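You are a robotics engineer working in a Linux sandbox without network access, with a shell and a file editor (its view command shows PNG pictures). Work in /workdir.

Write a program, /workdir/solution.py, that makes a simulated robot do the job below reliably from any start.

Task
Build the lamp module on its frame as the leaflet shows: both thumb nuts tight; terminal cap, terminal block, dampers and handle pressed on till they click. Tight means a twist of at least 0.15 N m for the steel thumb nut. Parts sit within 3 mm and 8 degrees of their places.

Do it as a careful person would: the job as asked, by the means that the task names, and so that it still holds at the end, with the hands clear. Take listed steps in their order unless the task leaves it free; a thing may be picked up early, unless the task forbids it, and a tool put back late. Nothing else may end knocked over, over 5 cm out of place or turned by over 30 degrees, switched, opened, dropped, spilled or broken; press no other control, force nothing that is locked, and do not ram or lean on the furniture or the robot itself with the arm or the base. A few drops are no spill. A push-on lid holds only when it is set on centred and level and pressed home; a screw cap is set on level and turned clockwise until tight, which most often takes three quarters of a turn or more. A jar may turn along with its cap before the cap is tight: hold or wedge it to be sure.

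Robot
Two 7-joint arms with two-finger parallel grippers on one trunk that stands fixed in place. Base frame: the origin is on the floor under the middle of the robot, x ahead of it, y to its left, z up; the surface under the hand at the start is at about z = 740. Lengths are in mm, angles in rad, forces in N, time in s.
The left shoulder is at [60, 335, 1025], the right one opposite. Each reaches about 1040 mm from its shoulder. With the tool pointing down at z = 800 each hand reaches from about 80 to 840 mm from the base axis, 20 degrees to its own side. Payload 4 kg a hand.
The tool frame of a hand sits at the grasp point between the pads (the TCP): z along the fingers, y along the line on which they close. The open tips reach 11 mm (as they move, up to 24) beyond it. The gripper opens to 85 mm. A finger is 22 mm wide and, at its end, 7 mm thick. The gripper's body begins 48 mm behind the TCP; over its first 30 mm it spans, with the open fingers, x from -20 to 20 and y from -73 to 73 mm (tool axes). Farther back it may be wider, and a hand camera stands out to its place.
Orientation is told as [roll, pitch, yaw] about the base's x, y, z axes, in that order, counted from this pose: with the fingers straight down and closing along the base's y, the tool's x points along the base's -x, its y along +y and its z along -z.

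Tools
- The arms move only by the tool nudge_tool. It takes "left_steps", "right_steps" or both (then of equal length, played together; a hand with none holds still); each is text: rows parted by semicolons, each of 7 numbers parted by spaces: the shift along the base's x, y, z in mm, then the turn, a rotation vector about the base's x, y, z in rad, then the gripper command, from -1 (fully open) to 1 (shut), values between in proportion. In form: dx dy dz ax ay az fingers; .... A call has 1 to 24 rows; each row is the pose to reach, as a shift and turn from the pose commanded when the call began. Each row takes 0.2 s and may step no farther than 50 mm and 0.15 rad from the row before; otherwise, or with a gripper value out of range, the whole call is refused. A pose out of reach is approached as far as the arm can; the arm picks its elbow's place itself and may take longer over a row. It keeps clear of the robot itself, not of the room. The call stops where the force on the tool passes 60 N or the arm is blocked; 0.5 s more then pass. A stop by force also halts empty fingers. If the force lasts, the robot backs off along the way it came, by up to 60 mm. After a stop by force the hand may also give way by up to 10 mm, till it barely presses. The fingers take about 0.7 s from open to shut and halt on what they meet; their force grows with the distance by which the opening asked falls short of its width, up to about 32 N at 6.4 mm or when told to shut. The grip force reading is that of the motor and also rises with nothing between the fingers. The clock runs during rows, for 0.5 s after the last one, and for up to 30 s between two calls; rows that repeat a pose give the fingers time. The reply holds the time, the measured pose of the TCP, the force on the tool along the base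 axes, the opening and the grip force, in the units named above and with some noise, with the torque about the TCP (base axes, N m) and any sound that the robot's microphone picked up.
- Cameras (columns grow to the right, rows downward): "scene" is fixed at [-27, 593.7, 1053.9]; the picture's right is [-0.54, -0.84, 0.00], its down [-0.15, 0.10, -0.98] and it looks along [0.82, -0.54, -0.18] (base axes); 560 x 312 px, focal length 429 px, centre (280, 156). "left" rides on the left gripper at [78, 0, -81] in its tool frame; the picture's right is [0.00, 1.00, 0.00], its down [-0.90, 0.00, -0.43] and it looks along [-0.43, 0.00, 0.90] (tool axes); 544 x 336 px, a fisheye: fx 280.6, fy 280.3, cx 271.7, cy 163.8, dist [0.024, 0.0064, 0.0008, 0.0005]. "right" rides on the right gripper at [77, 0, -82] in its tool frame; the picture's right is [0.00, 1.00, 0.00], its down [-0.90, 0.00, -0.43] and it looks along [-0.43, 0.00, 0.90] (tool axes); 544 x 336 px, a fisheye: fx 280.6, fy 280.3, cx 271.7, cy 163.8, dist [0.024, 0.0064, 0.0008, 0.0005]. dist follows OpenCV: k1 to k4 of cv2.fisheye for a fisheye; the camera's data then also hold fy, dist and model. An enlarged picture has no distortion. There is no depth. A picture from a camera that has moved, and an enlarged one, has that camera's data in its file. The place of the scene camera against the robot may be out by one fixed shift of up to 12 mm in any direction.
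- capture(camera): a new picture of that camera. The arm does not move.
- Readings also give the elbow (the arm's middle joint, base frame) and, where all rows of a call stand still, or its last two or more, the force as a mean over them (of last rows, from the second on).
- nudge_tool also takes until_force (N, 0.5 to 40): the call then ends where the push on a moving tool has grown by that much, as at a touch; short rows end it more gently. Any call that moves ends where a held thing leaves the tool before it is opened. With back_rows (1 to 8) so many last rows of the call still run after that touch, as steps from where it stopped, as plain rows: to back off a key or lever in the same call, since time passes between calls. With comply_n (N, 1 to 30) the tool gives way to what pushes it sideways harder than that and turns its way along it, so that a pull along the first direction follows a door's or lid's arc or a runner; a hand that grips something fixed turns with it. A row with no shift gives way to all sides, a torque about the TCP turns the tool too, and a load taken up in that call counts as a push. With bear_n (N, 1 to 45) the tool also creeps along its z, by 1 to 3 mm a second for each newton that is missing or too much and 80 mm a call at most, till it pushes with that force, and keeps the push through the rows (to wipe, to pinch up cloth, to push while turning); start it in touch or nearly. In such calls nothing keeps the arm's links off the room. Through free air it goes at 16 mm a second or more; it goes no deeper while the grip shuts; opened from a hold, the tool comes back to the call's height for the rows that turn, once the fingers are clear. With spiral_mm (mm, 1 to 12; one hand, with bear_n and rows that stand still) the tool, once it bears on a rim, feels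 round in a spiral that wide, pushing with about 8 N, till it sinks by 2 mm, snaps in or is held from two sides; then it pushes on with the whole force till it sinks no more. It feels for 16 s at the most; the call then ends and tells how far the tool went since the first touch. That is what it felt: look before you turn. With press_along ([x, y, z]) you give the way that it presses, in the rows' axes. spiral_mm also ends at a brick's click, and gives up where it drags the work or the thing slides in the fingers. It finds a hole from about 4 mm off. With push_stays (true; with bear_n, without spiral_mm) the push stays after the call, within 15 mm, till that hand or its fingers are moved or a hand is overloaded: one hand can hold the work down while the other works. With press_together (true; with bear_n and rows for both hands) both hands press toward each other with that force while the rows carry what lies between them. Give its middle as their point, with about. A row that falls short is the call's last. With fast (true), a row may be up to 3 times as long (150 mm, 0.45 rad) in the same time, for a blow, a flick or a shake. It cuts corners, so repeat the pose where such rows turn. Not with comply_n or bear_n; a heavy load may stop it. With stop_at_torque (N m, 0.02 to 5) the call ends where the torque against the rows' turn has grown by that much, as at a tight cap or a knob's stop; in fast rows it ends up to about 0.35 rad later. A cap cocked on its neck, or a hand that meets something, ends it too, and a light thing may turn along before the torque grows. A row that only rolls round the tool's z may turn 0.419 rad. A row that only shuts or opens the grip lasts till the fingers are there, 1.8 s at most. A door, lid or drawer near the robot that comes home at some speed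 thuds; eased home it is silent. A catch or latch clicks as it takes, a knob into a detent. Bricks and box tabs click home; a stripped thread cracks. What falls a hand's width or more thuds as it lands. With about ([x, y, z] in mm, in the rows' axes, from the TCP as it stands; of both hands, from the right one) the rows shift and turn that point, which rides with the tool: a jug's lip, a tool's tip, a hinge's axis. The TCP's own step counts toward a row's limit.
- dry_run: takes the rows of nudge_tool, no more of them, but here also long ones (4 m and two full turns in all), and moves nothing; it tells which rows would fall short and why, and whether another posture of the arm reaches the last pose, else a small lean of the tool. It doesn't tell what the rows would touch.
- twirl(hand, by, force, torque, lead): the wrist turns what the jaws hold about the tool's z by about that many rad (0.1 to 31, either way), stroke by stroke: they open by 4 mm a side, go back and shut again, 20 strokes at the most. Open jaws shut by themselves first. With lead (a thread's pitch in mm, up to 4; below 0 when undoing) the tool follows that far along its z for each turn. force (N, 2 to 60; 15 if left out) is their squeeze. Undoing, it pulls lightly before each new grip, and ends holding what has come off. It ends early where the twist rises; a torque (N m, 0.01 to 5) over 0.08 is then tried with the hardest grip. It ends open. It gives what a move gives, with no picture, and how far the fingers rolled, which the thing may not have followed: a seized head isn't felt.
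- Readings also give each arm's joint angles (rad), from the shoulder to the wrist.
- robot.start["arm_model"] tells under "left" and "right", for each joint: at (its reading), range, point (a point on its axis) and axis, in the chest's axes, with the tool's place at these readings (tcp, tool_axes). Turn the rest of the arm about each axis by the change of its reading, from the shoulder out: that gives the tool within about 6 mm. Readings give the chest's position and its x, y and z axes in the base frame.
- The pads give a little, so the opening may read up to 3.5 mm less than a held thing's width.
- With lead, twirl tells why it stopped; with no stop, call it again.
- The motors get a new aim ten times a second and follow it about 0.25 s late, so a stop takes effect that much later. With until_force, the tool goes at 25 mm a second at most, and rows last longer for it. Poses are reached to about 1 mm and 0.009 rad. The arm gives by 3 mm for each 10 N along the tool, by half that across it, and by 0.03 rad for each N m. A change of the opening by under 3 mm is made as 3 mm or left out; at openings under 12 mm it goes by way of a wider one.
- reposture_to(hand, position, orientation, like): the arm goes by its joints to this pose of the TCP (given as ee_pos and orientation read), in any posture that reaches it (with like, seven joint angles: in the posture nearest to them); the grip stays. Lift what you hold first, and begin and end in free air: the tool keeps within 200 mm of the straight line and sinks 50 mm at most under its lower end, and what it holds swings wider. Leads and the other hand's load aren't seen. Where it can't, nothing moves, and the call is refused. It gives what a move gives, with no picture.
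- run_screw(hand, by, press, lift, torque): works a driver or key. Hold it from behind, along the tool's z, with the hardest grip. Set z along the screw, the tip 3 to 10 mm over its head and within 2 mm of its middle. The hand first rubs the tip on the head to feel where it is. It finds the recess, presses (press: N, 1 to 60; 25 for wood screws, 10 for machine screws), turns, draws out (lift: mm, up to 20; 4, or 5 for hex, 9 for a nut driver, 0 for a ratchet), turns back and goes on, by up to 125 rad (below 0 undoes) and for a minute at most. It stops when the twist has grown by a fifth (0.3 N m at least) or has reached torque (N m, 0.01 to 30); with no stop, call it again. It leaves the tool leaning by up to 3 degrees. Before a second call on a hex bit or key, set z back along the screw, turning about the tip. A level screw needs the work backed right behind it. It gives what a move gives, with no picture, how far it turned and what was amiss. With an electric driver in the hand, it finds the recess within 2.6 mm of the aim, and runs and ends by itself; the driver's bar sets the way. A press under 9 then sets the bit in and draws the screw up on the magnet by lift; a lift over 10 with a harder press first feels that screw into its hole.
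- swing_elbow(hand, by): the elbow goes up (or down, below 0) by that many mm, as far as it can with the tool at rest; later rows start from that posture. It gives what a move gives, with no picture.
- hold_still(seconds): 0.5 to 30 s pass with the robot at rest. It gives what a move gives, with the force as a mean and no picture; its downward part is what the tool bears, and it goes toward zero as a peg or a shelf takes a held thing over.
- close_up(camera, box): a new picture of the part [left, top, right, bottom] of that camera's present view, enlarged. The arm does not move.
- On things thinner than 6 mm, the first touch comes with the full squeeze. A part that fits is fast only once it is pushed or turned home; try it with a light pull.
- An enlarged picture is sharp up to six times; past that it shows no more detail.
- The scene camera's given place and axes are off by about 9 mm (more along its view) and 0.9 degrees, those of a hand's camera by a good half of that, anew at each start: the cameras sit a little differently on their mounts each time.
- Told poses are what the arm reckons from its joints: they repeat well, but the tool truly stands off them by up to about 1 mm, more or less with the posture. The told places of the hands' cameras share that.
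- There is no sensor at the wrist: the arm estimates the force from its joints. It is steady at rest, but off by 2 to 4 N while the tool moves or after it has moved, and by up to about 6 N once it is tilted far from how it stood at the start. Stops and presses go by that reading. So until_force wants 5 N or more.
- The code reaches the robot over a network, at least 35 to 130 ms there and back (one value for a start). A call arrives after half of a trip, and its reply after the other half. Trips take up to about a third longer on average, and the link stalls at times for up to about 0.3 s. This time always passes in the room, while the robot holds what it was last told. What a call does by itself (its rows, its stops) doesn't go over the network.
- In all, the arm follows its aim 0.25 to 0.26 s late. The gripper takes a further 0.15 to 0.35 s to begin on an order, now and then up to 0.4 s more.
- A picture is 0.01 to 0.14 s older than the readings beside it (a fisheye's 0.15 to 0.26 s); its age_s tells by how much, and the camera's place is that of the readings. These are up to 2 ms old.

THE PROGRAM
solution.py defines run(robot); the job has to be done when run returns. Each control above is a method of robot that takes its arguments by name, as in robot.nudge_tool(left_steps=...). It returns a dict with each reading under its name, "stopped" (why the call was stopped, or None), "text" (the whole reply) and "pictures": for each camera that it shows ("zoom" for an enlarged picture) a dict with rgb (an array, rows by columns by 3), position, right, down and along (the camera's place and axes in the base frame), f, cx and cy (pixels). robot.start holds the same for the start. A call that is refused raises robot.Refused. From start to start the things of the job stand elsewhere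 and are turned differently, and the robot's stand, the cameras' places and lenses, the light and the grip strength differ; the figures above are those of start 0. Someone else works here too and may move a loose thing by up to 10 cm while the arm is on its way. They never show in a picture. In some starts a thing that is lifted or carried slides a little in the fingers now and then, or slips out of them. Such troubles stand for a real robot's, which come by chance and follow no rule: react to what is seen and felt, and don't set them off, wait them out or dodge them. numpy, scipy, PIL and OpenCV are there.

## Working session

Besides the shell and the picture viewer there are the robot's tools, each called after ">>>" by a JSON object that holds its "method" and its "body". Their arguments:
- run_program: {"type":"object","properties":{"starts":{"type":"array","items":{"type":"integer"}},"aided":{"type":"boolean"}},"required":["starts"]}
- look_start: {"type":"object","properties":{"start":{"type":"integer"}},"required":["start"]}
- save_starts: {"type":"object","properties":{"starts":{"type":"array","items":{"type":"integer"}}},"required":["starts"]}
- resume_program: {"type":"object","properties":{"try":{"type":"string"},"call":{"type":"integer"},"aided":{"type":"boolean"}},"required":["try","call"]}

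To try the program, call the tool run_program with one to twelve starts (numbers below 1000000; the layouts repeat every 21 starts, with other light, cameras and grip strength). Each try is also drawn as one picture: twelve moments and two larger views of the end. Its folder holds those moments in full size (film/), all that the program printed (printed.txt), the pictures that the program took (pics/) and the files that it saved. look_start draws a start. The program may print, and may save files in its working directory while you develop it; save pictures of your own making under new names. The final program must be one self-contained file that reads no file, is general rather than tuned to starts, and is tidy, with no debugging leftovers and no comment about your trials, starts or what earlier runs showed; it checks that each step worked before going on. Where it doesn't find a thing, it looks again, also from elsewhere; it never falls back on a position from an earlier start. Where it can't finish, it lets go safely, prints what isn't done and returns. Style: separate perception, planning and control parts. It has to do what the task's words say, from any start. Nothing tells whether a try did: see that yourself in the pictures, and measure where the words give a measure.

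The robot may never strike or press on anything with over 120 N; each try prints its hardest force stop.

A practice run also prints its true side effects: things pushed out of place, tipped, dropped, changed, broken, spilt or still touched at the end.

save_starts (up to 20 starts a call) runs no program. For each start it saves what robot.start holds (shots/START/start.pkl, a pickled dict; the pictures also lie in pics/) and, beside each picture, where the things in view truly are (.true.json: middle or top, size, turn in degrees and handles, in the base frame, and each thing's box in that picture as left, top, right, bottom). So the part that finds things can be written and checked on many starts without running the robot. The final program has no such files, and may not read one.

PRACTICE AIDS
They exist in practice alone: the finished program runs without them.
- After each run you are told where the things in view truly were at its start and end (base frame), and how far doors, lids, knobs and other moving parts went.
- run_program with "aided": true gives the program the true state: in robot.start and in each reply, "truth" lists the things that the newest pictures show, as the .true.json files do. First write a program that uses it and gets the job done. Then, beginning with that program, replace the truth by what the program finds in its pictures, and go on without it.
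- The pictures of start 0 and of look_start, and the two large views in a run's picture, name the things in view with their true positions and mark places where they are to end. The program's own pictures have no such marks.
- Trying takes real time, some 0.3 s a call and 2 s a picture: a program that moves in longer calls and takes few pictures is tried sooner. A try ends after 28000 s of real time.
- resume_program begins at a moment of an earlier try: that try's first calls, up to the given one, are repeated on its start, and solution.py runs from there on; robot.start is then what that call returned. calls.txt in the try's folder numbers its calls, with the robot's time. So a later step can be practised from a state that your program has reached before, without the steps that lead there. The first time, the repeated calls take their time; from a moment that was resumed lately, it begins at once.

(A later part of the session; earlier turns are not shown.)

>>> {"method": "run_program", "body": {"starts": [0,3,15,18], "aided": true}}

```text
start 0: the program ran to its end; ended at 961 s after 654 calls; force stops 0; side effects: none; picture: runs/015_start0/film.png
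truly, at the start (base frame, mm): lamp frame middle [716.0, 60.0, 759.0], turned -100.0 degrees; front glass middle [589.0, 195.0, 745.0], turned -60.0 degrees; vent screen middle [732.0, -183.0, 762.0], turned 7.0 degrees; vent screen middle [736.0, -218.0, 762.0], turned 7.0 degrees; reflector lamp middle [688.0, 227.0, 768.0], turned -103.0 degrees; clamp plate middle [792.0, 352.0, 747.0], turned -57.0 degrees; air duct middle [740.0, -255.0, 764.0], turned 7.0 degrees; hour counter card middle [745.0, -292.0, 762.0], turned 7.0 degrees; steel thumb nut middle [536.0, 168.0, 755.0], turned -117.0 degrees; blue damper middle [576.0, -90.0, 748.0], turned -83.0 degrees; steel thumb nut middle [712.0, 386.0, 755.0], turned -94.0 degrees; blue damper middle [633.0, -126.0, 748.0], turned -124.0 degrees; terminal cap middle [845.0, 163.0, 748.0], turned -98.0 degrees; terminal block middle [803.0, -67.0, 752.0], turned -56.0 degrees; lamp handle middle [557.0, -155.0, 759.0], turned -73.0 degrees; slotted parts holder middle [738.0, -238.0, 748.0], turned -83.0 degrees
truly, at the end (base frame, mm): lamp frame middle [677.0, 62.0, 759.0], turned -99.0 degrees; front glass middle [678.0, 66.0, 751.0], turned -99.0 degrees; vent screen middle [713.0, 60.0, 760.0], turned -99.0 degrees; vent screen middle [643.0, 71.0, 760.0], turned -99.0 degrees; reflector lamp middle [678.0, 66.0, 789.0], turned -9.0 degrees; clamp plate middle [677.0, 67.0, 775.0], turned -99.0 degrees; air duct middle [740.0, -256.0, 764.0], turned 7.0 degrees; hour counter card middle [744.0, -293.0, 762.0], turned 7.0 degrees; steel thumb nut middle [684.0, 103.0, 783.0], turned 37.0 degrees; blue damper middle [576.0, -90.0, 748.0], turned -83.0 degrees; steel thumb nut middle [684.0, 103.0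, 813.0], turned -103.0 degrees; blue damper middle [633.0, -126.0, 748.0], turned -124.0 degrees; terminal cap middle [845.0, 163.0, 748.0], turned -98.0 degrees; terminal block middle [803.0, -67.0, 752.0], turned -56.0 degrees; lamp handle middle [557.0, -155.0, 759.0], turned -73.0 degrees; slotted parts holder middle [737.0, -238.0, 748.0], turned -83.0 degrees
thumb nut: the right hand fell short
['thumb nut']
thumb nut: the left hand was stopped: stopped in row 4 (left hand): the force on the tool changed by as much as was asked; the commanded pose now lies on the row's line, as far along as the tool got
['thumb nut']
thumb nut: no thumb nut is seen within reach
['thumb nut']

start 3: the program ran to its end; ended at 931 s after 659 calls; force stops 0; side effects: none; picture: runs/015_start3/film.png
truly, at the start (base frame, mm): lamp frame middle [682.0, 59.0, 759.0], turned -102.0 degrees; front glass middle [625.0, 231.0, 745.0], turned -62.0 degrees; vent screen middle [754.0, -183.0, 762.0], turned 13.0 degrees; vent screen middle [762.0, -217.0, 762.0], turned 13.0 degrees; reflector lamp middle [690.0, 198.0, 768.0], turned -92.0 degrees; clamp plate middle [713.0, 362.0, 747.0], turned -61.0 degrees; air duct middle [771.0, -254.0, 764.0], turned 13.0 degrees; hour counter card middle [779.0, -290.0, 762.0], turned 13.0 degrees; steel thumb nut middle [533.0, 266.0, 755.0], turned -69.0 degrees; blue damper middle [590.0, 6.0, 748.0], turned -70.0 degrees; steel thumb nut middle [629.0, 375.0, 755.0], turned -74.0 degrees; blue damper middle [545.0, -120.0, 748.0], turned -66.0 degrees; terminal cap middle [795.0, 149.0, 748.0], turned -104.0 degrees; terminal block middle [657.0, -76.0, 752.0], turned -109.0 degrees; lamp handle middle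 [628.0, -258.0, 759.0], turned -122.0 degrees; slotted parts holder middle [766.0, -236.0, 748.0], turned -77.0 degrees
truly, at the end (base frame, mm): lamp frame middle [676.0, 55.0, 759.0], turned -94.0 degrees; front glass middle [676.0, 58.0, 751.0], turned -95.0 degrees; vent screen middle [641.0, 61.0, 760.0], turned -94.0 degrees; vent screen middle [712.0, 55.0, 760.0], turned 86.0 degrees; reflector lamp middle [676.0, 59.0, 788.0], turned -94.0 degrees; clamp plate middle [676.0, 59.0, 775.0], turned -95.0 degrees; air duct middle [771.0, -254.0, 764.0], turned 13.0 degrees; hour counter card middle [779.0, -290.0, 762.0], turned 13.0 degrees; steel thumb nut middle [679.0, 96.0, 783.0], turned 85.0 degrees; blue damper middle [590.0, 6.0, 748.0], turned -70.0 degrees; steel thumb nut middle [559.0, 435.0, 750.0], turned -104.0 degrees; blue damper middle [545.0, -120.0, 748.0], turned -66.0 degrees; terminal cap middle [795.0, 149.0, 748.0], turned -104.0 degrees; terminal block middle [657.0, -76.0, 752.0], turned -109.0 degrees; lamp handle middle [628.0, -258.0, 759.0], turned -122.0 degrees; slotted parts holder middle [767.0, -236.0, 748.0], turned -77.0 degrees
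thumb nut: the right hand fell short
['thumb nut']
thumb nut: the thumb nut is not where it was
['thumb nut']
thumb nut: no thumb nut is seen within reach
['thumb nut']

start 15: the program ran to its end; ended at 993 s after 676 calls; force stops 0; side effects: none; picture: runs/015_start15/film.png
truly, at the start (base frame, mm): lamp frame middle [728.0, 59.0, 759.0], turned -59.0 degrees; front glass middle [608.0, 157.0, 745.0], turned -116.0 degrees; vent screen middle [751.0, -148.0, 762.0], turned 4.0 degrees; vent screen middle [754.0, -183.0, 762.0], turned 4.0 degrees; reflector lamp middle [752.0, 203.0, 768.0], turned -83.0 degrees; clamp plate middle [824.0, 321.0, 747.0], turned -111.0 degrees; air duct middle [757.0, -221.0, 764.0], turned 4.0 degrees; hour counter card middle [759.0, -258.0, 762.0], turned 4.0 degrees; steel thumb nut middle [529.0, 209.0, 755.0], turned -121.0 degrees; blue damper middle [569.0, 20.0, 748.0], turned -57.0 degrees; steel thumb nut middle [728.0, 381.0, 755.0], turned -117.0 degrees; blue damper middle [555.0, -122.0, 748.0], turned -101.0 degrees; terminal cap middle [698.0, 253.0, 748.0], turned -106.0 degrees; terminal block middle [799.0, -80.0, 752.0], turned -107.0 degrees; lamp handle middle [555.0, -215.0, 759.0], turned -110.0 degrees; slotted parts holder middle [755.0, -203.0, 748.0], turned -86.0 degrees
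truly, at the end (base frame, mm): lamp frame middle [698.0, 40.0, 759.0], turned -76.0 degrees; front glass middle [697.0, 44.0, 751.0], turned -76.0 degrees; vent screen middle [731.0, 54.0, 764.0], turned -76.0 degrees; vent screen middle [663.0, 35.0, 760.0], turned -76.0 degrees; reflector lamp middle [697.0, 44.0, 788.0], turned -76.0 degrees; clamp plate middle [697.0, 44.0, 775.0], turned 104.0 degrees; air duct middle [757.0, -221.0, 764.0], turned 4.0 degrees; hour counter card middle [759.0, -258.0, 762.0], turned 4.0 degrees; steel thumb nut middle [688.0, 81.0, 783.0], turned 21.0 degrees; blue damper middle [569.0, 20.0, 748.0], turned -57.0 degrees; blue damper middle [555.0, -122.0, 748.0], turned -101.0 degrees; terminal cap middle [698.0, 253.0, 748.0], turned -106.0 degrees; terminal block middle [799.0, -80.0, 752.0], turned -107.0 degrees; lamp handle middle [555.0, -215.0, 759.0], turned -110.0 degrees; slotted parts holder middle [755.0, -203.0, 748.0], turned -86.0 degrees
thumb nut: the right hand fell short
['thumb nut']
thumb nut: the left hand was stopped: stopped in row 5 (left hand): the force on the tool changed by as much as was asked; the commanded pose now lies on the row's line, as far along as the tool got
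['thumb nut']
thumb nut: no thumb nut is seen within reach
['thumb nut']

start 18: the program ran to its end; ended at 937 s after 656 calls; force stops 0; side effects: none; picture: runs/015_start18/film.png
truly, at the start (base frame, mm): lamp frame middle [658.0, 27.0, 759.0], turned -74.0 degrees; front glass middle [615.0, 191.0, 745.0], turned -55.0 degrees; vent screen middle [770.0, -110.0, 762.0], turned -8.0 degrees; vent screen middle [765.0, -144.0, 762.0], turned -8.0 degrees; reflector lamp middle [804.0, 99.0, 768.0], turned -78.0 degrees; clamp plate middle [746.0, 285.0, 747.0], turned -99.0 degrees; air duct middle [760.0, -182.0, 764.0], turned -8.0 degrees; hour counter card middle [755.0, -219.0, 762.0], turned -8.0 degrees; steel thumb nut middle [610.0, 275.0, 755.0], turned -66.0 degrees; blue damper middle [555.0, 9.0, 748.0], turned -84.0 degrees; steel thumb nut middle [673.0, 342.0, 755.0], turned -73.0 degrees; blue damper middle [578.0, -116.0, 748.0], turned -86.0 degrees; terminal cap middle [724.0, 190.0, 748.0], turned -121.0 degrees; terminal block middle [800.0, -46.0, 752.0], turned -127.0 degrees; lamp handle middle [631.0, -240.0, 759.0], turned -113.0 degrees; slotted parts holder middle [762.0, -164.0, 748.0], turned -98.0 degrees
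truly, at the end (base frame, mm): lamp frame middle [659.0, 36.0, 759.0], turned -91.0 degrees; front glass middle [658.0, 40.0, 751.0], turned -92.0 degrees; vent screen middle [623.0, 41.0, 760.0], turned -91.0 degrees; reflector lamp middle [658.0, 40.0, 788.0], turned -91.0 degrees; clamp plate middle [658.0, 40.0, 775.0], turned -91.0 degrees; air duct middle [760.0, -182.0, 764.0], turned -8.0 degrees; hour counter card middle [755.0, -219.0, 762.0], turned -9.0 degrees; steel thumb nut middle [660.0, 78.0, 783.0], turned 101.0 degrees; blue damper middle [555.0, 9.0, 748.0], turned -84.0 degrees; steel thumb nut middle [660.0, 78.0, 813.0], turned -68.0 degrees; blue damper middle [578.0, -116.0, 748.0], turned -86.0 degrees; terminal cap middle [724.0, 190.0, 748.0], turned -121.0 degrees; terminal block middle [800.0, -46.0, 752.0], turned -127.0 degrees; lamp handle middle [631.0, -240.0, 759.0], turned -113.0 degrees; slotted parts holder middle [763.0, -164.0, 748.0], turned -99.0 degrees
thumb nut: the right hand fell short
['thumb nut']
thumb nut: the left hand was stopped: stopped in row 4 (left hand): the force on the tool changed by as much as was asked; the commanded pose now lies on the row's line, as far along as the tool got
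['thumb nut']
thumb nut: no thumb nut is seen within reach
['thumb nut']
```

```bash
cd /workdir; grep -v "fit@" runs/015_start0/log.txt | cut -c1-260 | sed 's/the force on the tool changed by as much.*/FORCE/' | head -130
```

```text
  CALIBRATE #0 t=0
  CALIBRATE #2 t=7
  calibrate -> 0.91
  CALIBRATE #10 t=20
  calibrate -> 0.84
SURVEY #16 t=25
    seen frame 717,63; holder 738,-238; screen 736,-218; card 745,-292; screen 732,-183; duct 741,-255; damper 633,-126; cap 845,162; damper 576,-91; plate 792,351; handle 557,-155; lamp 688,227; glass 589,194; block 802,-67; nut 536,168; nut 712,386 missing [
survey -> ()
  LEVEL #44 t=55
  DRAW_FRAME #52 t=74
  GRIP #52 t=74 frame(716.41 62.57 740.00 | -0.000 0.001 -1.751) plan[left w58.2 tip[-25.   0.  18.] lean0.00 c2.0]
  grip -> (left frame(25.06 -0.01 37.53 | 0.001 0.003 -0.515))
  LET_GO #62 t=91 left .
MOUNT #67 t=96 front glass (0.00 0.00 6.00 | 0.000 0.000 0.000)
  GRIP #67 t=96 front glass(589.10 194.11 739.48 | 0.000 0.000 0.514) plan[left w32 tip[0.  0.  4.5] lean0.00 c2.0]
  grip -> (left front glass(0.35 -0.01 27.47 | -0.001 -0.004 2.828))
  INSERT #76 t=108 left front glass(0.35 -0.01 27.47 | -0.001 -0.004 2.828) (0.00 -0.00 6.00 | 0.000 0.000 3.142)
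    line_up [-0.96 -0.77  0.34] -> [ 0.34 -0.07 -0.46] [ 0.    -0.001 -0.006] in 3
    line_up [-0.06  0.23 -4.46] -> [-0.06  0.23 -4.46] [0.002 0.    0.002] in 0
      #95 t=134.6 l nudge {'until_force': 8} pos=[676.3, 62.6, 774.0] yaw=1.388 F=[-0.1, -0.5, 3.7] T=[0.2, 0.2, 0.05] gap=32.0 ["stopped in row 9 (left hand): FORCE
  insert -> 0.54
  LET_GO #95 t=135 left .
  MOUNTED front glass (0.07 0.31 0.06 | -0.006 -0.000 -0.003)
MOUNT #101 t=140 lamp (0.00 0.00 19.70 | 0.000 0.000 0.000)
  GRIP #101 t=140 lamp(688.16 226.54 739.81 | -0.000 0.000 1.338) plan[left w18 tip[ 0.   0.  33.5] lean0.00 c1.1]
  grip -> (left lamp(-0.08 -0.02 59.06 | 0.002 -0.005 -0.729))
  INSERT #110 t=151 left lamp(-0.08 -0.02 59.06 | 0.002 -0.005 -0.729) (0.00 -0.00 19.70 | 0.000 0.000 0.000)
    line_up [0.59 0.21 0.5 ] -> [0.19 0.21 0.3 ] [ 0.001 -0.004  0.004] in 3
  insert -> 0.50
  LET_GO #124 t=173 left .
  MOUNTED lamp (-0.03 0.52 0.71 | 0.001 0.005 -0.000)
MOUNT #130 t=178 vent screen (0.00 -35.50 6.00 | 0.000 0.000 0.000)
  GRIP #130 t=178 vent screen(735.92 -218.20 747.94 | -0.000 -0.000 0.116) plan[right w40 tip[ 0.  -4.  19.5] lean0.18 c2.5]
  grip -> (right vent screen(0.67 0.43 42.56 | 0.177 0.001 1.582))
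  INSERT #140 t=197 right vent screen(0.67 0.43 42.56 | 0.177 0.001 1.582) (0.00 -35.50 6.00 | 0.000 0.000 0.000)
    line_up [0.09 0.37 0.37] -> [-0.21  0.17  0.37] [ 0.001 -0.     0.004] in 3
  insert -> -1.53
  LET_GO #155 t=221 right .
  MOUNTED vent screen (-0.03 0.18 -0.57 | -0.001 -0.002 -0.002)
MOUNT #161 t=226 vent screen (0.00 35.50 6.00 | 0.000 0.000 0.000)
  GRIP #161 t=226 vent screen(731.76 -183.24 747.88 | -0.000 -0.000 0.119) plan[right w40 tip[-0.  8. 21.] lean0.27 c3.0]
  grip -> (right vent screen(-14.40 0.15 41.22 | 0.266 -0.002 1.558))
  INSERT #171 t=242 right vent screen(-14.40 0.15 41.22 | 0.266 -0.002 1.558) (0.00 35.50 6.00 | 0.000 -0.000 0.000)
    line_up [-0.06  0.01  0.05] -> [-0.06  0.01  0.05] [-0.    -0.001  0.004] in 0
  insert -> -0.15
  LET_GO #183 t=261 right .
  MOUNTED vent screen (-0.11 -0.62 -0.24 | -0.004 -0.009 -0.013)
MOUNT #189 t=266 clamp plate (0.00 0.00 25.70 | 0.000 0.000 0.000)
  GRIP #189 t=266 clamp plate(792.04 351.45 739.29 | 0.000 0.000 2.147) plan[left w58 tip[0. 0. 8.] lean0.18 c2.6]
  grip -> (left clamp plate(-2.00 -0.00 27.91 | 0.187 -0.007 -0.067))
  INSERT #199 t=283 left clamp plate(-2.00 -0.00 27.91 | 0.187 -0.007 -0.067) (-0.00 -0.00 29.70 | -0.000 0.000 3.142)
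    line_up [ 0.17 -0.26  0.73] -> [-0.03  0.04  0.33] [-0.001 -0.     0.001] in 2
  insert -> -2.18
  LET_GO #212 t=303 left .
  MOUNTED clamp plate (-0.21 -0.21 -0.14 | 0.005 -0.000 -0.003)
MOUNT #218 t=308 thumb nut (-38.00 0.00 28.30 | 0.000 0.000 0.000)
  GRIP #218 t=308 thumb nut(536.27 167.59 739.93 | 0.000 -0.000 0.000) plan[left w22.6 tip[ 0.   0.  19.5] lean0.00 c1.1]
  grip -> (left thumb nut(0.07 0.63 44.45 | 0.002 -0.026 -2.977))
  INSERT #227 t=320 left thumb nut(0.07 0.63 44.45 | 0.002 -0.026 -2.977) (-38.00 -0.00 28.30 | -0.000 -0.000 3.142)
    line_up [ 0.15  0.03 -0.18] -> [ 0.15  0.03 -0.18] [0.004 0.    0.001] in 0
      #238 t=334.4 l nudge {'until_force': 8} pos=[682.8, 100.3, 818.0] yaw=1.393 F=[-0.5, -1.1, 4.4] T=[0.07, 0.16, -0.03] gap=22.8 ["stopped in row 14 (left hand): FORCE
  insert -> 4.92
  LET_GO #238 t=334 left .
  MOUNTED thumb nut (0.03 -0.01 5.06 | -0.002 0.001 0.000)
  SCREW_DOWN #244 t=339 thumb nut(682.97 99.71 772.97 | 0.002 0.004 -1.753) (-38.00 0.00 28.30 | 0.000 0.000 0.000)
      #249 t=355.4 r nudge {'until_force': 6} pos=[631.0, -16.7, 780.2] yaw=1.653 F=[-0.1, 0.7, 0.3] T=[-0.05, -0.03, 0.13] gap=0.0 ["stopped in row 8 (right hand): FORCE
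      #367 t=622.6 l nudge {'stop_at_torque': 0.3} pos=[682.9, 102.6, 812.7] yaw=1.066 F=[0.7, 0.3, 1.0] T=[-0.25, 0.09, -0.01] gap=21.2 ['stopped in row 16 (left hand): the torque grew by the amount asked; the commanded pose is now the measured one']
      #374 t=632.0 l nudge {'stop_at_torque': 0.3} pos=[683.5, 103.2, 811.6] yaw=1.824 F=[0.4, -1.4, 2.7] T=[0.0, 0.09, -0.22] gap=21.2 ['stopped in row 6 (left hand): the torque grew by the amount asked; the commanded pose is now the measured one']
      #381 t=640.7 l nudge {'stop_at_torque': 0.3} pos=[683.5, 103.6, 812.2] yaw=1.831 F=[-0.9, -1.5, 1.5] T=[0.15, -0.16, -0.04] gap=21.2 ['stopped in row 6 (left hand): the torque grew by the amount asked; the commanded pose is now the measured one']
  LET_GO #384 t=645 left .
!! TROUBLE #389 in screw_down: the right hand fell short
SURVEY #392 t=657
    seen frame 677,66; holder 737,-239; card 744,-293; duct 739,-256; damper 633,-126; cap 845,162; damper 576,-91; handle 557,-155; block 802,-67; nut 712,386 missing ['thumb nut']
    seen frame 677,66; holder 737,-239; card 744,-293; duct 739,-256; cap 845,162; damper 633,-126; damper 577,-91; handle 557,-156; block 803,-67; nut 711,386 missing ['thumb nut']
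survey -> (thumb nut)
MOUNT #473 t=748 thumb nut (-38.00 0.00 28.30 | 0.000 0.000 0.000)
  GRIP #473 t=748 thumb nut(711.22 386.07 739.97 | 0.000 -0.000 0.000) plan[left w22.6 tip[ 0.   0.  19.5] lean0.00 c1.1]
  grip -> (left thumb nut(-0.04 0.05 44.17 | 0.004 -0.007 -2.179))
  INSERT #482 t=764 left thumb nut(-0.04 0.05 44.17 | 0.004 -0.007 -2.179) (-38.00 0.00 28.30 | -0.000 -0.000 3.142)
      #489 t=774.2 l nudge {'until_force': 10} pos=[683.5, 103.4, 842.5] yaw=1.41 F=[-0.7, -0.3, 3.4] T=[0.13, -0.1, -0.06] gap=22.8 ["stopped in row 4 (left hand): FORCE
!! TROUBLE #489 in insert: the left hand was stopped: stopped in row 4 (left hand): FORCE
SURVEY #492 t=778
    seen frame 677,66; holder 737,-239; card 744,-293; duct 740,-256; cap 845,162; damper 634,-126; damper 576,-91; handle 557,-155; block 802,-67 missing ['thumb nut']
    seen frame 677,66; holder 737,-239; card 744,-293; duct 740,-256; cap 845,162; damper 577,-91; damper 634,-126; handle 557,-156; block 803,-67 missing ['thumb nut']
survey -> (thumb nut)
MOUNT #572 t=866 thumb nut (-38.00 0.00 28.30 | 0.000 0.000 0.000)
!! TROUBLE #572 in mount: no thumb nut is seen within reach
SURVEY #574 t=872
    seen frame 677,66; holder 737,-239; card 744,-293; duct 740,-256; cap 845,162; damper 633,-126; damper 576,-90; handle 557,-155; block 802,-67 missing ['thumb nut']
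    seen frame 677,66; holder 737,-239; card 744,-293; duct 740,-256; cap 845,162; damper 633,-126; damper 577,-91; handle 557,-156; block 803,-67 missing ['thumb nut']
survey -> (thumb nut)
```

```bash
cd /workdir; ls; ls src dev; wc -l src/*.py dev/*.py
```

```text
dev
pics
runs
shots
solution.py
src
start0
dev:
ba0.py
ba1.py
build.py
cal1.py
devhooks.py
dfing.py
dframe.py
dframe2.py
dims.py
dparts.py
dparts2.py
e1.py
e2.py
e3.py
e4.py
e5.py
explib.py
geo.py
lib.py
mont.py
p1.py
r1.py
state9.py
t1.py
x1.py
x2.py
x3.py

src:
a_base.py
b_models.py
b_parts.py
c_view.py
d_find.py
e_recognise.py
f_plan.py
g_arm.py
h_job.py
   182 src/a_base.py
   107 src/b_models.py
    97 src/b_parts.py
   191 src/c_view.py
    50 src/d_find.py
   170 src/e_recognise.py
   314 src/f_plan.py
   139 src/g_arm.py
   294 src/h_job.py
    40 dev/ba0.py
    17 dev/ba1.py
     4 dev/build.py
    29 dev/cal1.py
    96 dev/devhooks.py
    27 dev/dfing.py
    16 dev/dframe.py
    26 dev/dframe2.py
    52 dev/dims.py
    37 dev/dparts.py
    27 dev/dparts2.py
    10 dev/e1.py
    23 dev/e2.py
    36 dev/e3.py
    44 dev/e4.py
    11 dev/e5.py
    47 dev/explib.py
    21 dev/geo.py
    29 dev/lib.py
    11 dev/mont.py
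    25 dev/p1.py
    11 dev/r1.py
     3 dev/state9.py
    11 dev/t1.py
    89 dev/x1.py
    41 dev/x2.py
    27 dev/x3.py
  2354 total
```

```bash
cd /workdir; cat src/a_base.py src/b_models.py src/b_parts.py
```

```text
"""Builds the lamp module on its frame, in the order of the leaflet.

Lengths are in mm, angles in rad, forces in N.  A pose is a 4 x 4 matrix; `a_b` is the pose of b in a's axes.
"""
import dataclasses
import functools
import itertools

import cv2
import numpy as np
from scipy.spatial import ConvexHull, cKDTree
from scipy.spatial.transform import Rotation

# ======================================================================================================
# Geometry
# ======================================================================================================

UP = np.array([0.0, 0.0, 1.0])
DOWN = np.diag([-1.0, 1.0, -1.0, 1.0])      # the tool's axes at orientation zero


def pose(shift=(0, 0, 0), turn=(0, 0, 0)):
    """Pose from a shift and a rotation vector."""
    m = np.eye(4)
    m[:3, :3] = cv2.Rodrigues(np.array(turn, float))[0]
    m[:3, 3] = shift
    return m


def poses(values):
    """Poses from rows of three shifts and a rotation vector."""
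    m = np.tile(np.eye(4), (len(values), 1, 1))
    m[:, :3, :3], m[:, :3, 3] = Rotation.from_rotvec(values[:, 3:]).as_matrix(), values[:, :3]
    return m


def upright(x, y, z, yaw=0.0):
    return pose((x, y, z), (0, 0, yaw))


def raised(m, height):
    return pose((0, 0, height)) @ m


def at_least(m, height):
    return raised(m, max(height - m[2, 3], 0))


def inverse(m):
    out = np.eye(4)
    out[:3, :3] = m[:3, :3].T
    out[:3, 3] = -m[:3, :3].T @ m[:3, 3]
    return out


def apply(m, points):
    return np.asarray(points, float) @ m[:3, :3].T + m[:3, 3]


def turn_of(m):
    return Rotation.from_matrix(m[:3, :3]).as_rotvec()


def yaw_of(m):
    return np.arctan2(m[..., 1, 0] - m[..., 0, 1], m[..., 0, 0] + m[..., 1, 1])


def tilt_of(m):
    return np.arccos(np.clip(m[..., 2, 2], -1, 1))


def wrap(angle, period=2 * np.pi):
    return (angle + period / 2) % period - period / 2


def norm(v):
    return float(np.linalg.norm(v))


def grid(*ranges):
    """All combinations of values from ranges given as (half width, step)."""
    return np.array(list(itertools.product(*[np.arange(-(half // step), half // step + 0.5) * step
                                             for half, step in ranges])))


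def box(x0, x1, y0, y1, z0, z1, bevel=0.0):
    """Corner points of a box whose edges are bevelled."""
    low, high = np.minimum([x0, y0, z0], [x1, y1, z1]), np.maximum([x0, y0, z0], [x1, y1, z1])
    signs = np.array(list(itertools.product((-1, 1), repeat=3)), float)
    middle, half = (low + high) / 2, (high - low) / 2
    if not bevel:
        return middle + signs * half
    return np.vstack([middle + signs * (half - bevel * (1 - axis)) for axis in np.eye(3)])


def circle(x, y, z, radius, n=32):
    a = np.arange(n) * 2 * np.pi / n
    return np.column_stack([x + radius * np.cos(a), y + radius * np.sin(a), np.full(n, z)])


def lathe(x, y, profile, n=32):
    """Points of an upright round body; profile lists (radius, height)."""
    return np.vstack([circle(x, y, z, r, n) for r, z in profile])


def rectangle(x0, x1, y0, y1, z):
    return np.array([[x0, y0, z], [x1, y0, z], [x1, y1, z], [x0, y1, z]], float)


class Shape:
    """A rigid thing: convex solids that show edges, flat marks on it, and solids that only hide things."""

    def __init__(self, solids=(), marks=(), hidden=(), creases=True):
        self.points = np.vstack([*solids, *marks, *hidden])
        self.bodies, self.planes, self.balls = [*solids, *hidden], [], []
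        edges, first = [], 0
        for number, points in enumerate(solids):
            edges += self._solid_edges(self._add_solid(points), first, number, creases)
            first += len(points)
        for points in marks:
            facing = np.cross(points[1] - points[0], points[2] - points[1])
            facing /= norm(facing)
            edges += [(first + i, first + (i + 1) % len(points), -1, True, facing, facing) for i in range(len(points))]
            first += len(points)
        for points in hidden:
            self._add_solid(points)
        self.start, self.end, self.owner, self.crease, self.side_a, self.side_b = map(np.array, zip(*edges))

    def _add_solid(self, points):
        hull = ConvexHull(points)
        self.planes.append(np.unique(hull.equations.round(6), axis=0))
        middle = (points.min(0) + points.max(0)) / 2
        self.balls.append((middle, np.linalg.norm(points - middle, axis=1).max()))
        return hull

    @staticmethod
    def _solid_edges(hull, first, number, creases):
        edges = []
        for face, (corners, neighbours) in enumerate(zip(hull.simplices, hull.neighbors)):
            for k, other in enumerate(neighbours):
                a, b = hull.equations[face, :3], hull.equations[other, :3]
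                if other > face and a @ b < 0.99999:
                    i, j = np.delete(corners, k)
                    edges.append((first + i, first + j, number, creases and a @ b < 0.85, a, b))
        return edges

    def hides(self, eye, points, owners=None, margin=0.0):
        """Which points lie behind or inside this shape as seen from eye (all in the shape's axes)."""
        hidden = np.zeros(len(points), bool)
        rays = eye - points
        rays /= np.linalg.norm(rays, axis=1, keepdims=True)
        for number, (planes, (middle, radius)) in enumerate(zip(self.planes, self.balls)):
            near = ~hidden & (np.linalg.norm(np.cross(middle - points, rays), axis=1) < radius + margin)
            if owners is not None:
                near &= owners != number
            if not near.any():
                continue
            height = points[near] @ planes[:, :3].T + planes[:, 3] - margin
            rate = rays[near] @ planes[:, :3].T
            crossing = -height / np.where(np.abs(rate) < 1e-9, 1e-9, rate)
            enter = np.where(rate <= -1e-9, crossing, -np.inf).max(1)
            leave = np.where(rate > -1e-9, crossing, np.inf).min(1)
            hidden[near] = leave > np.maximum(enter, 0.15 + 3 * margin)
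        return hidden

    def edge_samples(self, eye, spacing):
        """Samples on the edges that eye can see: (edge numbers, fractions along them)."""
        a, b = self.points[self.start], self.points[self.end]
        sight = eye - a
        sight /= np.linalg.norm(sight, axis=1, keepdims=True)
        front_a, front_b = (sight * self.side_a).sum(1), (sight * self.side_b).sum(1)
        shown = (front_a * front_b < 0) | (self.crease & (np.minimum(front_a, front_b) > 0.12))
        reach = np.cumsum(np.linalg.norm(b - a, axis=1) * shown)
        along = np.arange(spacing / 2, reach[-1], spacing)
        edges = np.searchsorted(reach, along)
        fractions = 1 - (reach[edges] - along) / np.linalg.norm(b - a, axis=1)[edges]
        seen = ~self.hides(eye, self.at(edges, fractions), self.owner[edges])
        return edges[seen], fractions[seen]

    def at(self, edges, fractions):
        a, b = self.points[self.start[edges]], self.points[self.end[edges]]
        return a + (b - a) * fractions[:, None]


# ======================================================================================================
# What the things look like.  Each has its origin under its middle; the frame has it under the lamp's place.
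# ======================================================================================================

BOTH = (-1, 1)
TABLE = 740.0
FLOOR = 6.0
LABEL = (-54, 0, FLOOR)
STUDS = [(-38, 0), (38, 0)]


def slot_guides(x, y, half_long, half_short, top, along_x):
    boxes = []
    for s in BOTH:
        walls = [(s * half_long, s * (half_long + 2.5), -half_short - 2.5, half_short + 2.5)]
        walls += [(s * (half_long - 3.5), s * half_long, q * half_short, q * (half_short + 2.5)) for q in BOTH]
        for u0, u1, v0, v1 in walls:
            if not along_x:
                u0, u1, v0, v1 = v0, v1, u0, u1
            boxes.append(box(x + u0, x + u1, y + v0, y + v1, FLOOR, top))
    return boxes


def corner_guides(half, arm, top):
    return [wall for s in BOTH for q in BOTH
            for wall in (box(s * half, s * (half + 2.5), q * (half - arm), q * (half + 2.5), FLOOR, top),
                         box(s * (half - arm), s * half, q * half, q * (half + 2.5), FLOOR, top))]


def frame_shape():
    solids = [box(-84, 91, s * 42.5, s * 45, FLOOR, 9.4) for s in BOTH]
    solids += [box(x, x + 2.5, -42.5, 42.5, FLOOR, 9.4) for x in (-84, 88.5)]
    for x, y in STUDS:
        solids += [lathe(x, y, [(4.45, FLOOR), (4.45, 25.1)], 20), lathe(x, y, [(2.5, 25.1), (2.5, 36.5), (1.5, 38)], 20)]
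    solids += [lathe(x, s * y, [(2.97, FLOOR), (2.97, 14.6), (2, 16)], 20) for x, y in ((-70, 16), (-54, 31)) for s in BOTH]
    marks = [circle(x, s * 35, FLOOR + 0.15, 2.94, 20) for x in (-75, 40) for s in BOTH]
    marks += [rectangle(-61.1, -46.9, -3.55, 3.55, FLOOR + 0.05), circle(0, 0, FLOOR + 0.05, 13.93)]
    hidden = [box(-84, 91, -45, 45, 0, FLOOR - 0.2)] + corner_guides(16.6, 4.2, 9.5) + corner_guides(26.6, 5.5, 25.5)
    hidden += [box(s * 20.3, s * 26.6, q * 20.3, q * 26.6, FLOOR, 19) for s in BOTH for q in BOTH]
    hidden += slot_guides(0, 35.5, 20.6, 3.1, 16.5, True) + slot_guides(0, -35.5, 20.6, 3.1, 16.5, True)
    hidden += slot_guides(56, 0, 22.6, 6.1, 15.5, False) + slot_guides(76, 20, 12.6, 8.1, 12.5, False)
    hidden += slot_guides(76, -20, 11.6, 3.1, 15.5, False)
    return Shape(solids, marks, hidden)


def holder_shape():
    slots = [(-55, 20.6, 3.1), (-20, 20.6, 3.1), (18, 22.6, 6.1), (55, 11.6, 3.1)]
    guides = [wall for x, half_long, half_short in slots for wall in slot_guides(x, 0, half_long + 0.5, half_short + 0.5, 17.5, False)]
    return Shape([box(-72, 72, -35, 35, 0, 7.5, 0.8)], hidden=guides, creases=False)


FRAME_SHAPE = frame_shape()
HOLDER_SHAPE = holder_shape()
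DOME = [(22.4 * np.cos(a), 6.1 + 28.2 * np.sin(a)) for a in np.linspace(0.02, 1.16, 14)]
GLASS_SHAPE = Shape([box(-16, 16, -16, 16, 0, 10, 1.0)],
              [circle(0, 0, 10.1, 12.75), rectangle(-15.1, 15.1, -15.1, 15.1, 10.01)], creases=False)
LAMP_SHAPE = Shape([box(-26, 26, -26, 26, 0, 6.4, 0.85), lathe(0, 0, DOME), lathe(0, 0, [(9, 31), (9, 47.1), (8.45, 47.7)]),
              lathe(0, 0, [(2.32, 47.7), (2.32, 54.7), (1.25, 56)], 16)], creases=False)
SCREEN_SHAPE = Shape([box(-20, 20, -2.5, 2.5, 0, 28, 0.82)], hidden=[box(-15.5, 15.5, -3.1, 3.1, 4, 22)], creases=False)
PLATE_SHAPE = Shape([box(-46, 46, -28.9, 28.9, 0, 3, 0.3)] + [box(-17.4, 17.4, s * 26.8, s * 29, 3, 14, 0.3) for s in BOTH],
              [circle(0, 0, 3, 23.67), circle(-38, 0, 3, 3.13, 20), circle(38, 0, 3, 3.13, 20)], creases=False)
NUT_SHAPE = Shape([lathe(0, 0, [(7.5, 0), (7.5, 2.65)]), lathe(0, 0, [(5.47, 2.65), (5.47, 20.2)]),
             lathe(0, 0, [(11.28, 20.2), (11.28, 30)])], [circle(0, 0, 30, 2.69, 20)])
CAP_SHAPE = Shape([lathe(0, 0, [(7.7, 0), (7.96, 0.3), (7.96, 15.35), (7.3, 16)])], creases=False)
DUCT_SHAPE = Shape([box(-22, 22, -5.5, 5.5, 0, 32, 0.85)], creases=False)
BLOCK_SHAPE = Shape([box(-7.5, 7.5, -12, 12, 0, 24, 0.65)],
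              [circle(0, s * 6.1, 24.05, r, 20) for s in BOTH for r in (2.2, 3.43)], creases=False)
CARD_SHAPE = Shape([box(-11, 11, -2.5, 2.5, 0, 28, 0.85), box(-4.5, 4.5, -2.9, 2.9, 13.3, 21.9)], creases=False)
DAMPER_SHAPE = Shape([lathe(0, 0, [(7.2, 0), (7.46, 0.3), (7.46, 15.35), (6.8, 16)])], creases=False)
HANDLE_SHAPE = Shape([lathe(0, s * 16, [(5.96, 0), (5.96, 30.5)]) for s in BOTH] + [box(-6, 6, -22.95, 22.95, 28, 39.1, 2.55)],
               creases=False)


def tip_depth(gap):
    """How far the finger tips stand beyond the TCP at this opening."""
    return np.sqrt(57 ** 2 - (gap / 2 - 6) ** 2) - 32.5


def finger_solids(gap, s):
    """Pad, the rib behind it, knuckle and links of one finger, in tool axes."""
    y, tip = gap / 2, tip_depth(gap)
    outline = [(q * (6.3 + 4.7 * np.cos(a)), 4.7 * (1 - np.sin(a))) for q in BOTH for a in np.linspace(0, np.pi / 2, 5)]
    pad = [(x, s * (y + out), tip - up) for x, up in outline + [(-11, 37.4), (11, 37.4)] for out in (0, 6.6)]
    rib = [(q * 7.5, s * (y + out), tip - up) for q in BOTH
           for out, up in ((6.6, 7.1), (10.85, 7.1), (13.25, 10.7), (13.25, 36), (6.6, 36))]
    knuckle = [(q * 14, s * (y + out), tip - up) for q in BOTH
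               for out, up in ((1, 38), (14, 36.5), (28, 41), (32, 47), (1, 52), (32, 52))]
    links = [(q * 14, s * (y + out), tip - 52) for q in BOTH for out in (1, 32)]
    links += [(q * 20, s * (y + out), tip - 62) for q in BOTH for out in (0, 38)]
    links += [(q * 20, s * out, -85) for q in BOTH for out in (6, 72)]
    return [np.array(points) for points in (pad, rib, knuckle, links)]


HAND_BODY = [box(-20, 20, -42, 42, -48, -95), box(-42, 42, -44, 44, -92, -190),
             box(56, 102, -20, 20, -74, -122), box(-58, -28, -20, 20, -76, -138)]


@functools.lru_cache(maxsize=64)
def _fingers_shape(gap):
    left, right = finger_solids(gap, -1), finger_solids(gap, 1)
    return Shape(left[:2] + right[:2], hidden=left[2:] + right[2:])


def fingers_shape(gap):
    return _fingers_shape(round(gap, 1))


# ======================================================================================================
# The parts and the leaflet's steps
# ======================================================================================================

@dataclasses.dataclass(frozen=True)
class Faces:
    """Two opposite faces by which a part may be gripped.  A round part has lines for faces."""
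    heading: float              # the way in which the fingers close, in the part's axes
    width: float
    half_length: float
    low: float
    high: float
    floor: float = -np.inf      # the fingers stay above this height on the part
    middle: tuple = (0, 0)


@dataclasses.dataclass(frozen=True, eq=False)
class Kind:
    name: str
    shape: Shape
    colours: tuple
    ways: int                   # so many turns about its upright axis fit the seat alike
    faces: tuple = ()
    entry: float = 0.0          # so high above its seat it first meets guides, pins or studs
    fastening: str = "loose"    # or "click", or "thread"
    sidestep: tuple = (0, 0)    # it comes down this far beside its seat, to pass its neighbours

    @property
    def is_round(self):
        return self.ways == ROUND

    @property
    def height(self):
        return self.shape.points[:, 2].max()

    @property
    def turns(self):
        return np.array([upright(0, 0, 0, k * 2 * np.pi / self.ways) for k in range(self.ways)])


ROUND = 24
ALONG_X, ALONG_Y = 0.0, np.pi / 2
PALE = ("grey", "cream", "lilac")

FRAME = Kind("frame", FRAME_SHAPE, ("black",), 1,
             tuple(Faces(s * ALONG_Y, 58.2, 4, 17, 25.5, 18, (-25, 0)) for s in BOTH))
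HOLDER = Kind("parts holder", HOLDER_SHAPE, PALE, 2)
GLASS = Kind("front glass", GLASS_SHAPE, PALE, 4, (Faces(ALONG_Y, 32, 15, 1, 9),), 3.5)
LAMP = Kind("lamp", LAMP_SHAPE, PALE, 4, tuple(Faces(k * np.pi / 12, 18, 0, 32, 47, 33.5) for k in range(6)), 6.5)
SCREEN = Kind("vent screen", SCREEN_SHAPE, ("yellow",), 2,
              (Faces(ALONG_X, 40, 2, 1, 27), Faces(ALONG_Y, 6, 19, 1, 27)), 10.5)
PLATE = Kind("clamp plate", PLATE_SHAPE, PALE, 2, (Faces(ALONG_Y, 58, 17, 0, 14),), 12.5)
NUT = Kind("thumb nut", NUT_SHAPE, PALE, ROUND, (Faces(ALONG_Y, 22.6, 0, 20, 30, 18),), 10, "thread")
CAP = Kind("terminal cap", CAP_SHAPE, ("orange",), ROUND, (Faces(ALONG_Y, 16, 0, 1, 15),), 8.5, "click")
DUCT = Kind("air duct", DUCT_SHAPE, ("grey",), 2,
            (Faces(ALONG_X, 44, 5, 1, 31), Faces(ALONG_Y, 11, 21, 1, 31)), 9.5, sidestep=(3, 0))
BLOCK = Kind("terminal block", BLOCK_SHAPE, ("cream", "yellow"), 2,
             (Faces(ALONG_X, 15, 11, 1, 23), Faces(ALONG_Y, 24, 7, 1, 23)), 6.5, "click")
CARD = Kind("hour counter card", CARD_SHAPE, ("black", "bench"), 2, (Faces(ALONG_Y, 5.5, 10, 1, 27),), 9.5)
DAMPER = Kind("damper", DAMPER_SHAPE, ("blue",), ROUND, (Faces(ALONG_Y, 15, 0, 1, 15),), 10, "click", sidestep=(-3, 0))
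HANDLE = Kind("handle", HANDLE_SHAPE, ("red",), 2, (Faces(ALONG_X, 12, 21, 29, 38), Faces(ALONG_Y, 46, 4, 30, 37)), 10, "click")

# The kind of part and its seat in the frame's axes, in the leaflet's order.
STEPS = [(GLASS, upright(0, 0, FLOOR)),
         (LAMP, upright(0, 0, 19.7)),
         *[(SCREEN, upright(0, s * 35.5, FLOOR)) for s in BOTH],
         (PLATE, upright(0, 0, 25.7)),
         *[(NUT, upright(x, y, 28.3)) for x, y in STUDS],
         (CAP, upright(0, 0, 67.6)),
         (DUCT, upright(56, 0, FLOOR, np.pi / 2)),
         (BLOCK, upright(76, 20, FLOOR)),
         (CARD, upright(76, -20, FLOOR, np.pi / 2)),
         *[(DAMPER, upright(-54, s * 31, FLOOR)) for s in BOTH],
         (HANDLE, upright(-70, 0, FLOOR))]

# Where the flat parts wait, in the holder's axes.
SLOTS = [(kind, upright(x, 0, 8, np.pi / 2)) for kind, x in ((SCREEN, -55), (SCREEN, -20), (DUCT, 18), (CARD, 55))]


@dataclasses.dataclass(eq=False)
class Thing:
    kind: Kind
    place: np.ndarray

    @property
    def points(self):
        return apply(self.place, self.kind.shape.points)

    @property
    def middle(self):
        return (self.points.min(0) + self.points.max(0)) / 2

    @property
    def solid(self):
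        return self.kind.shape, self.place
```

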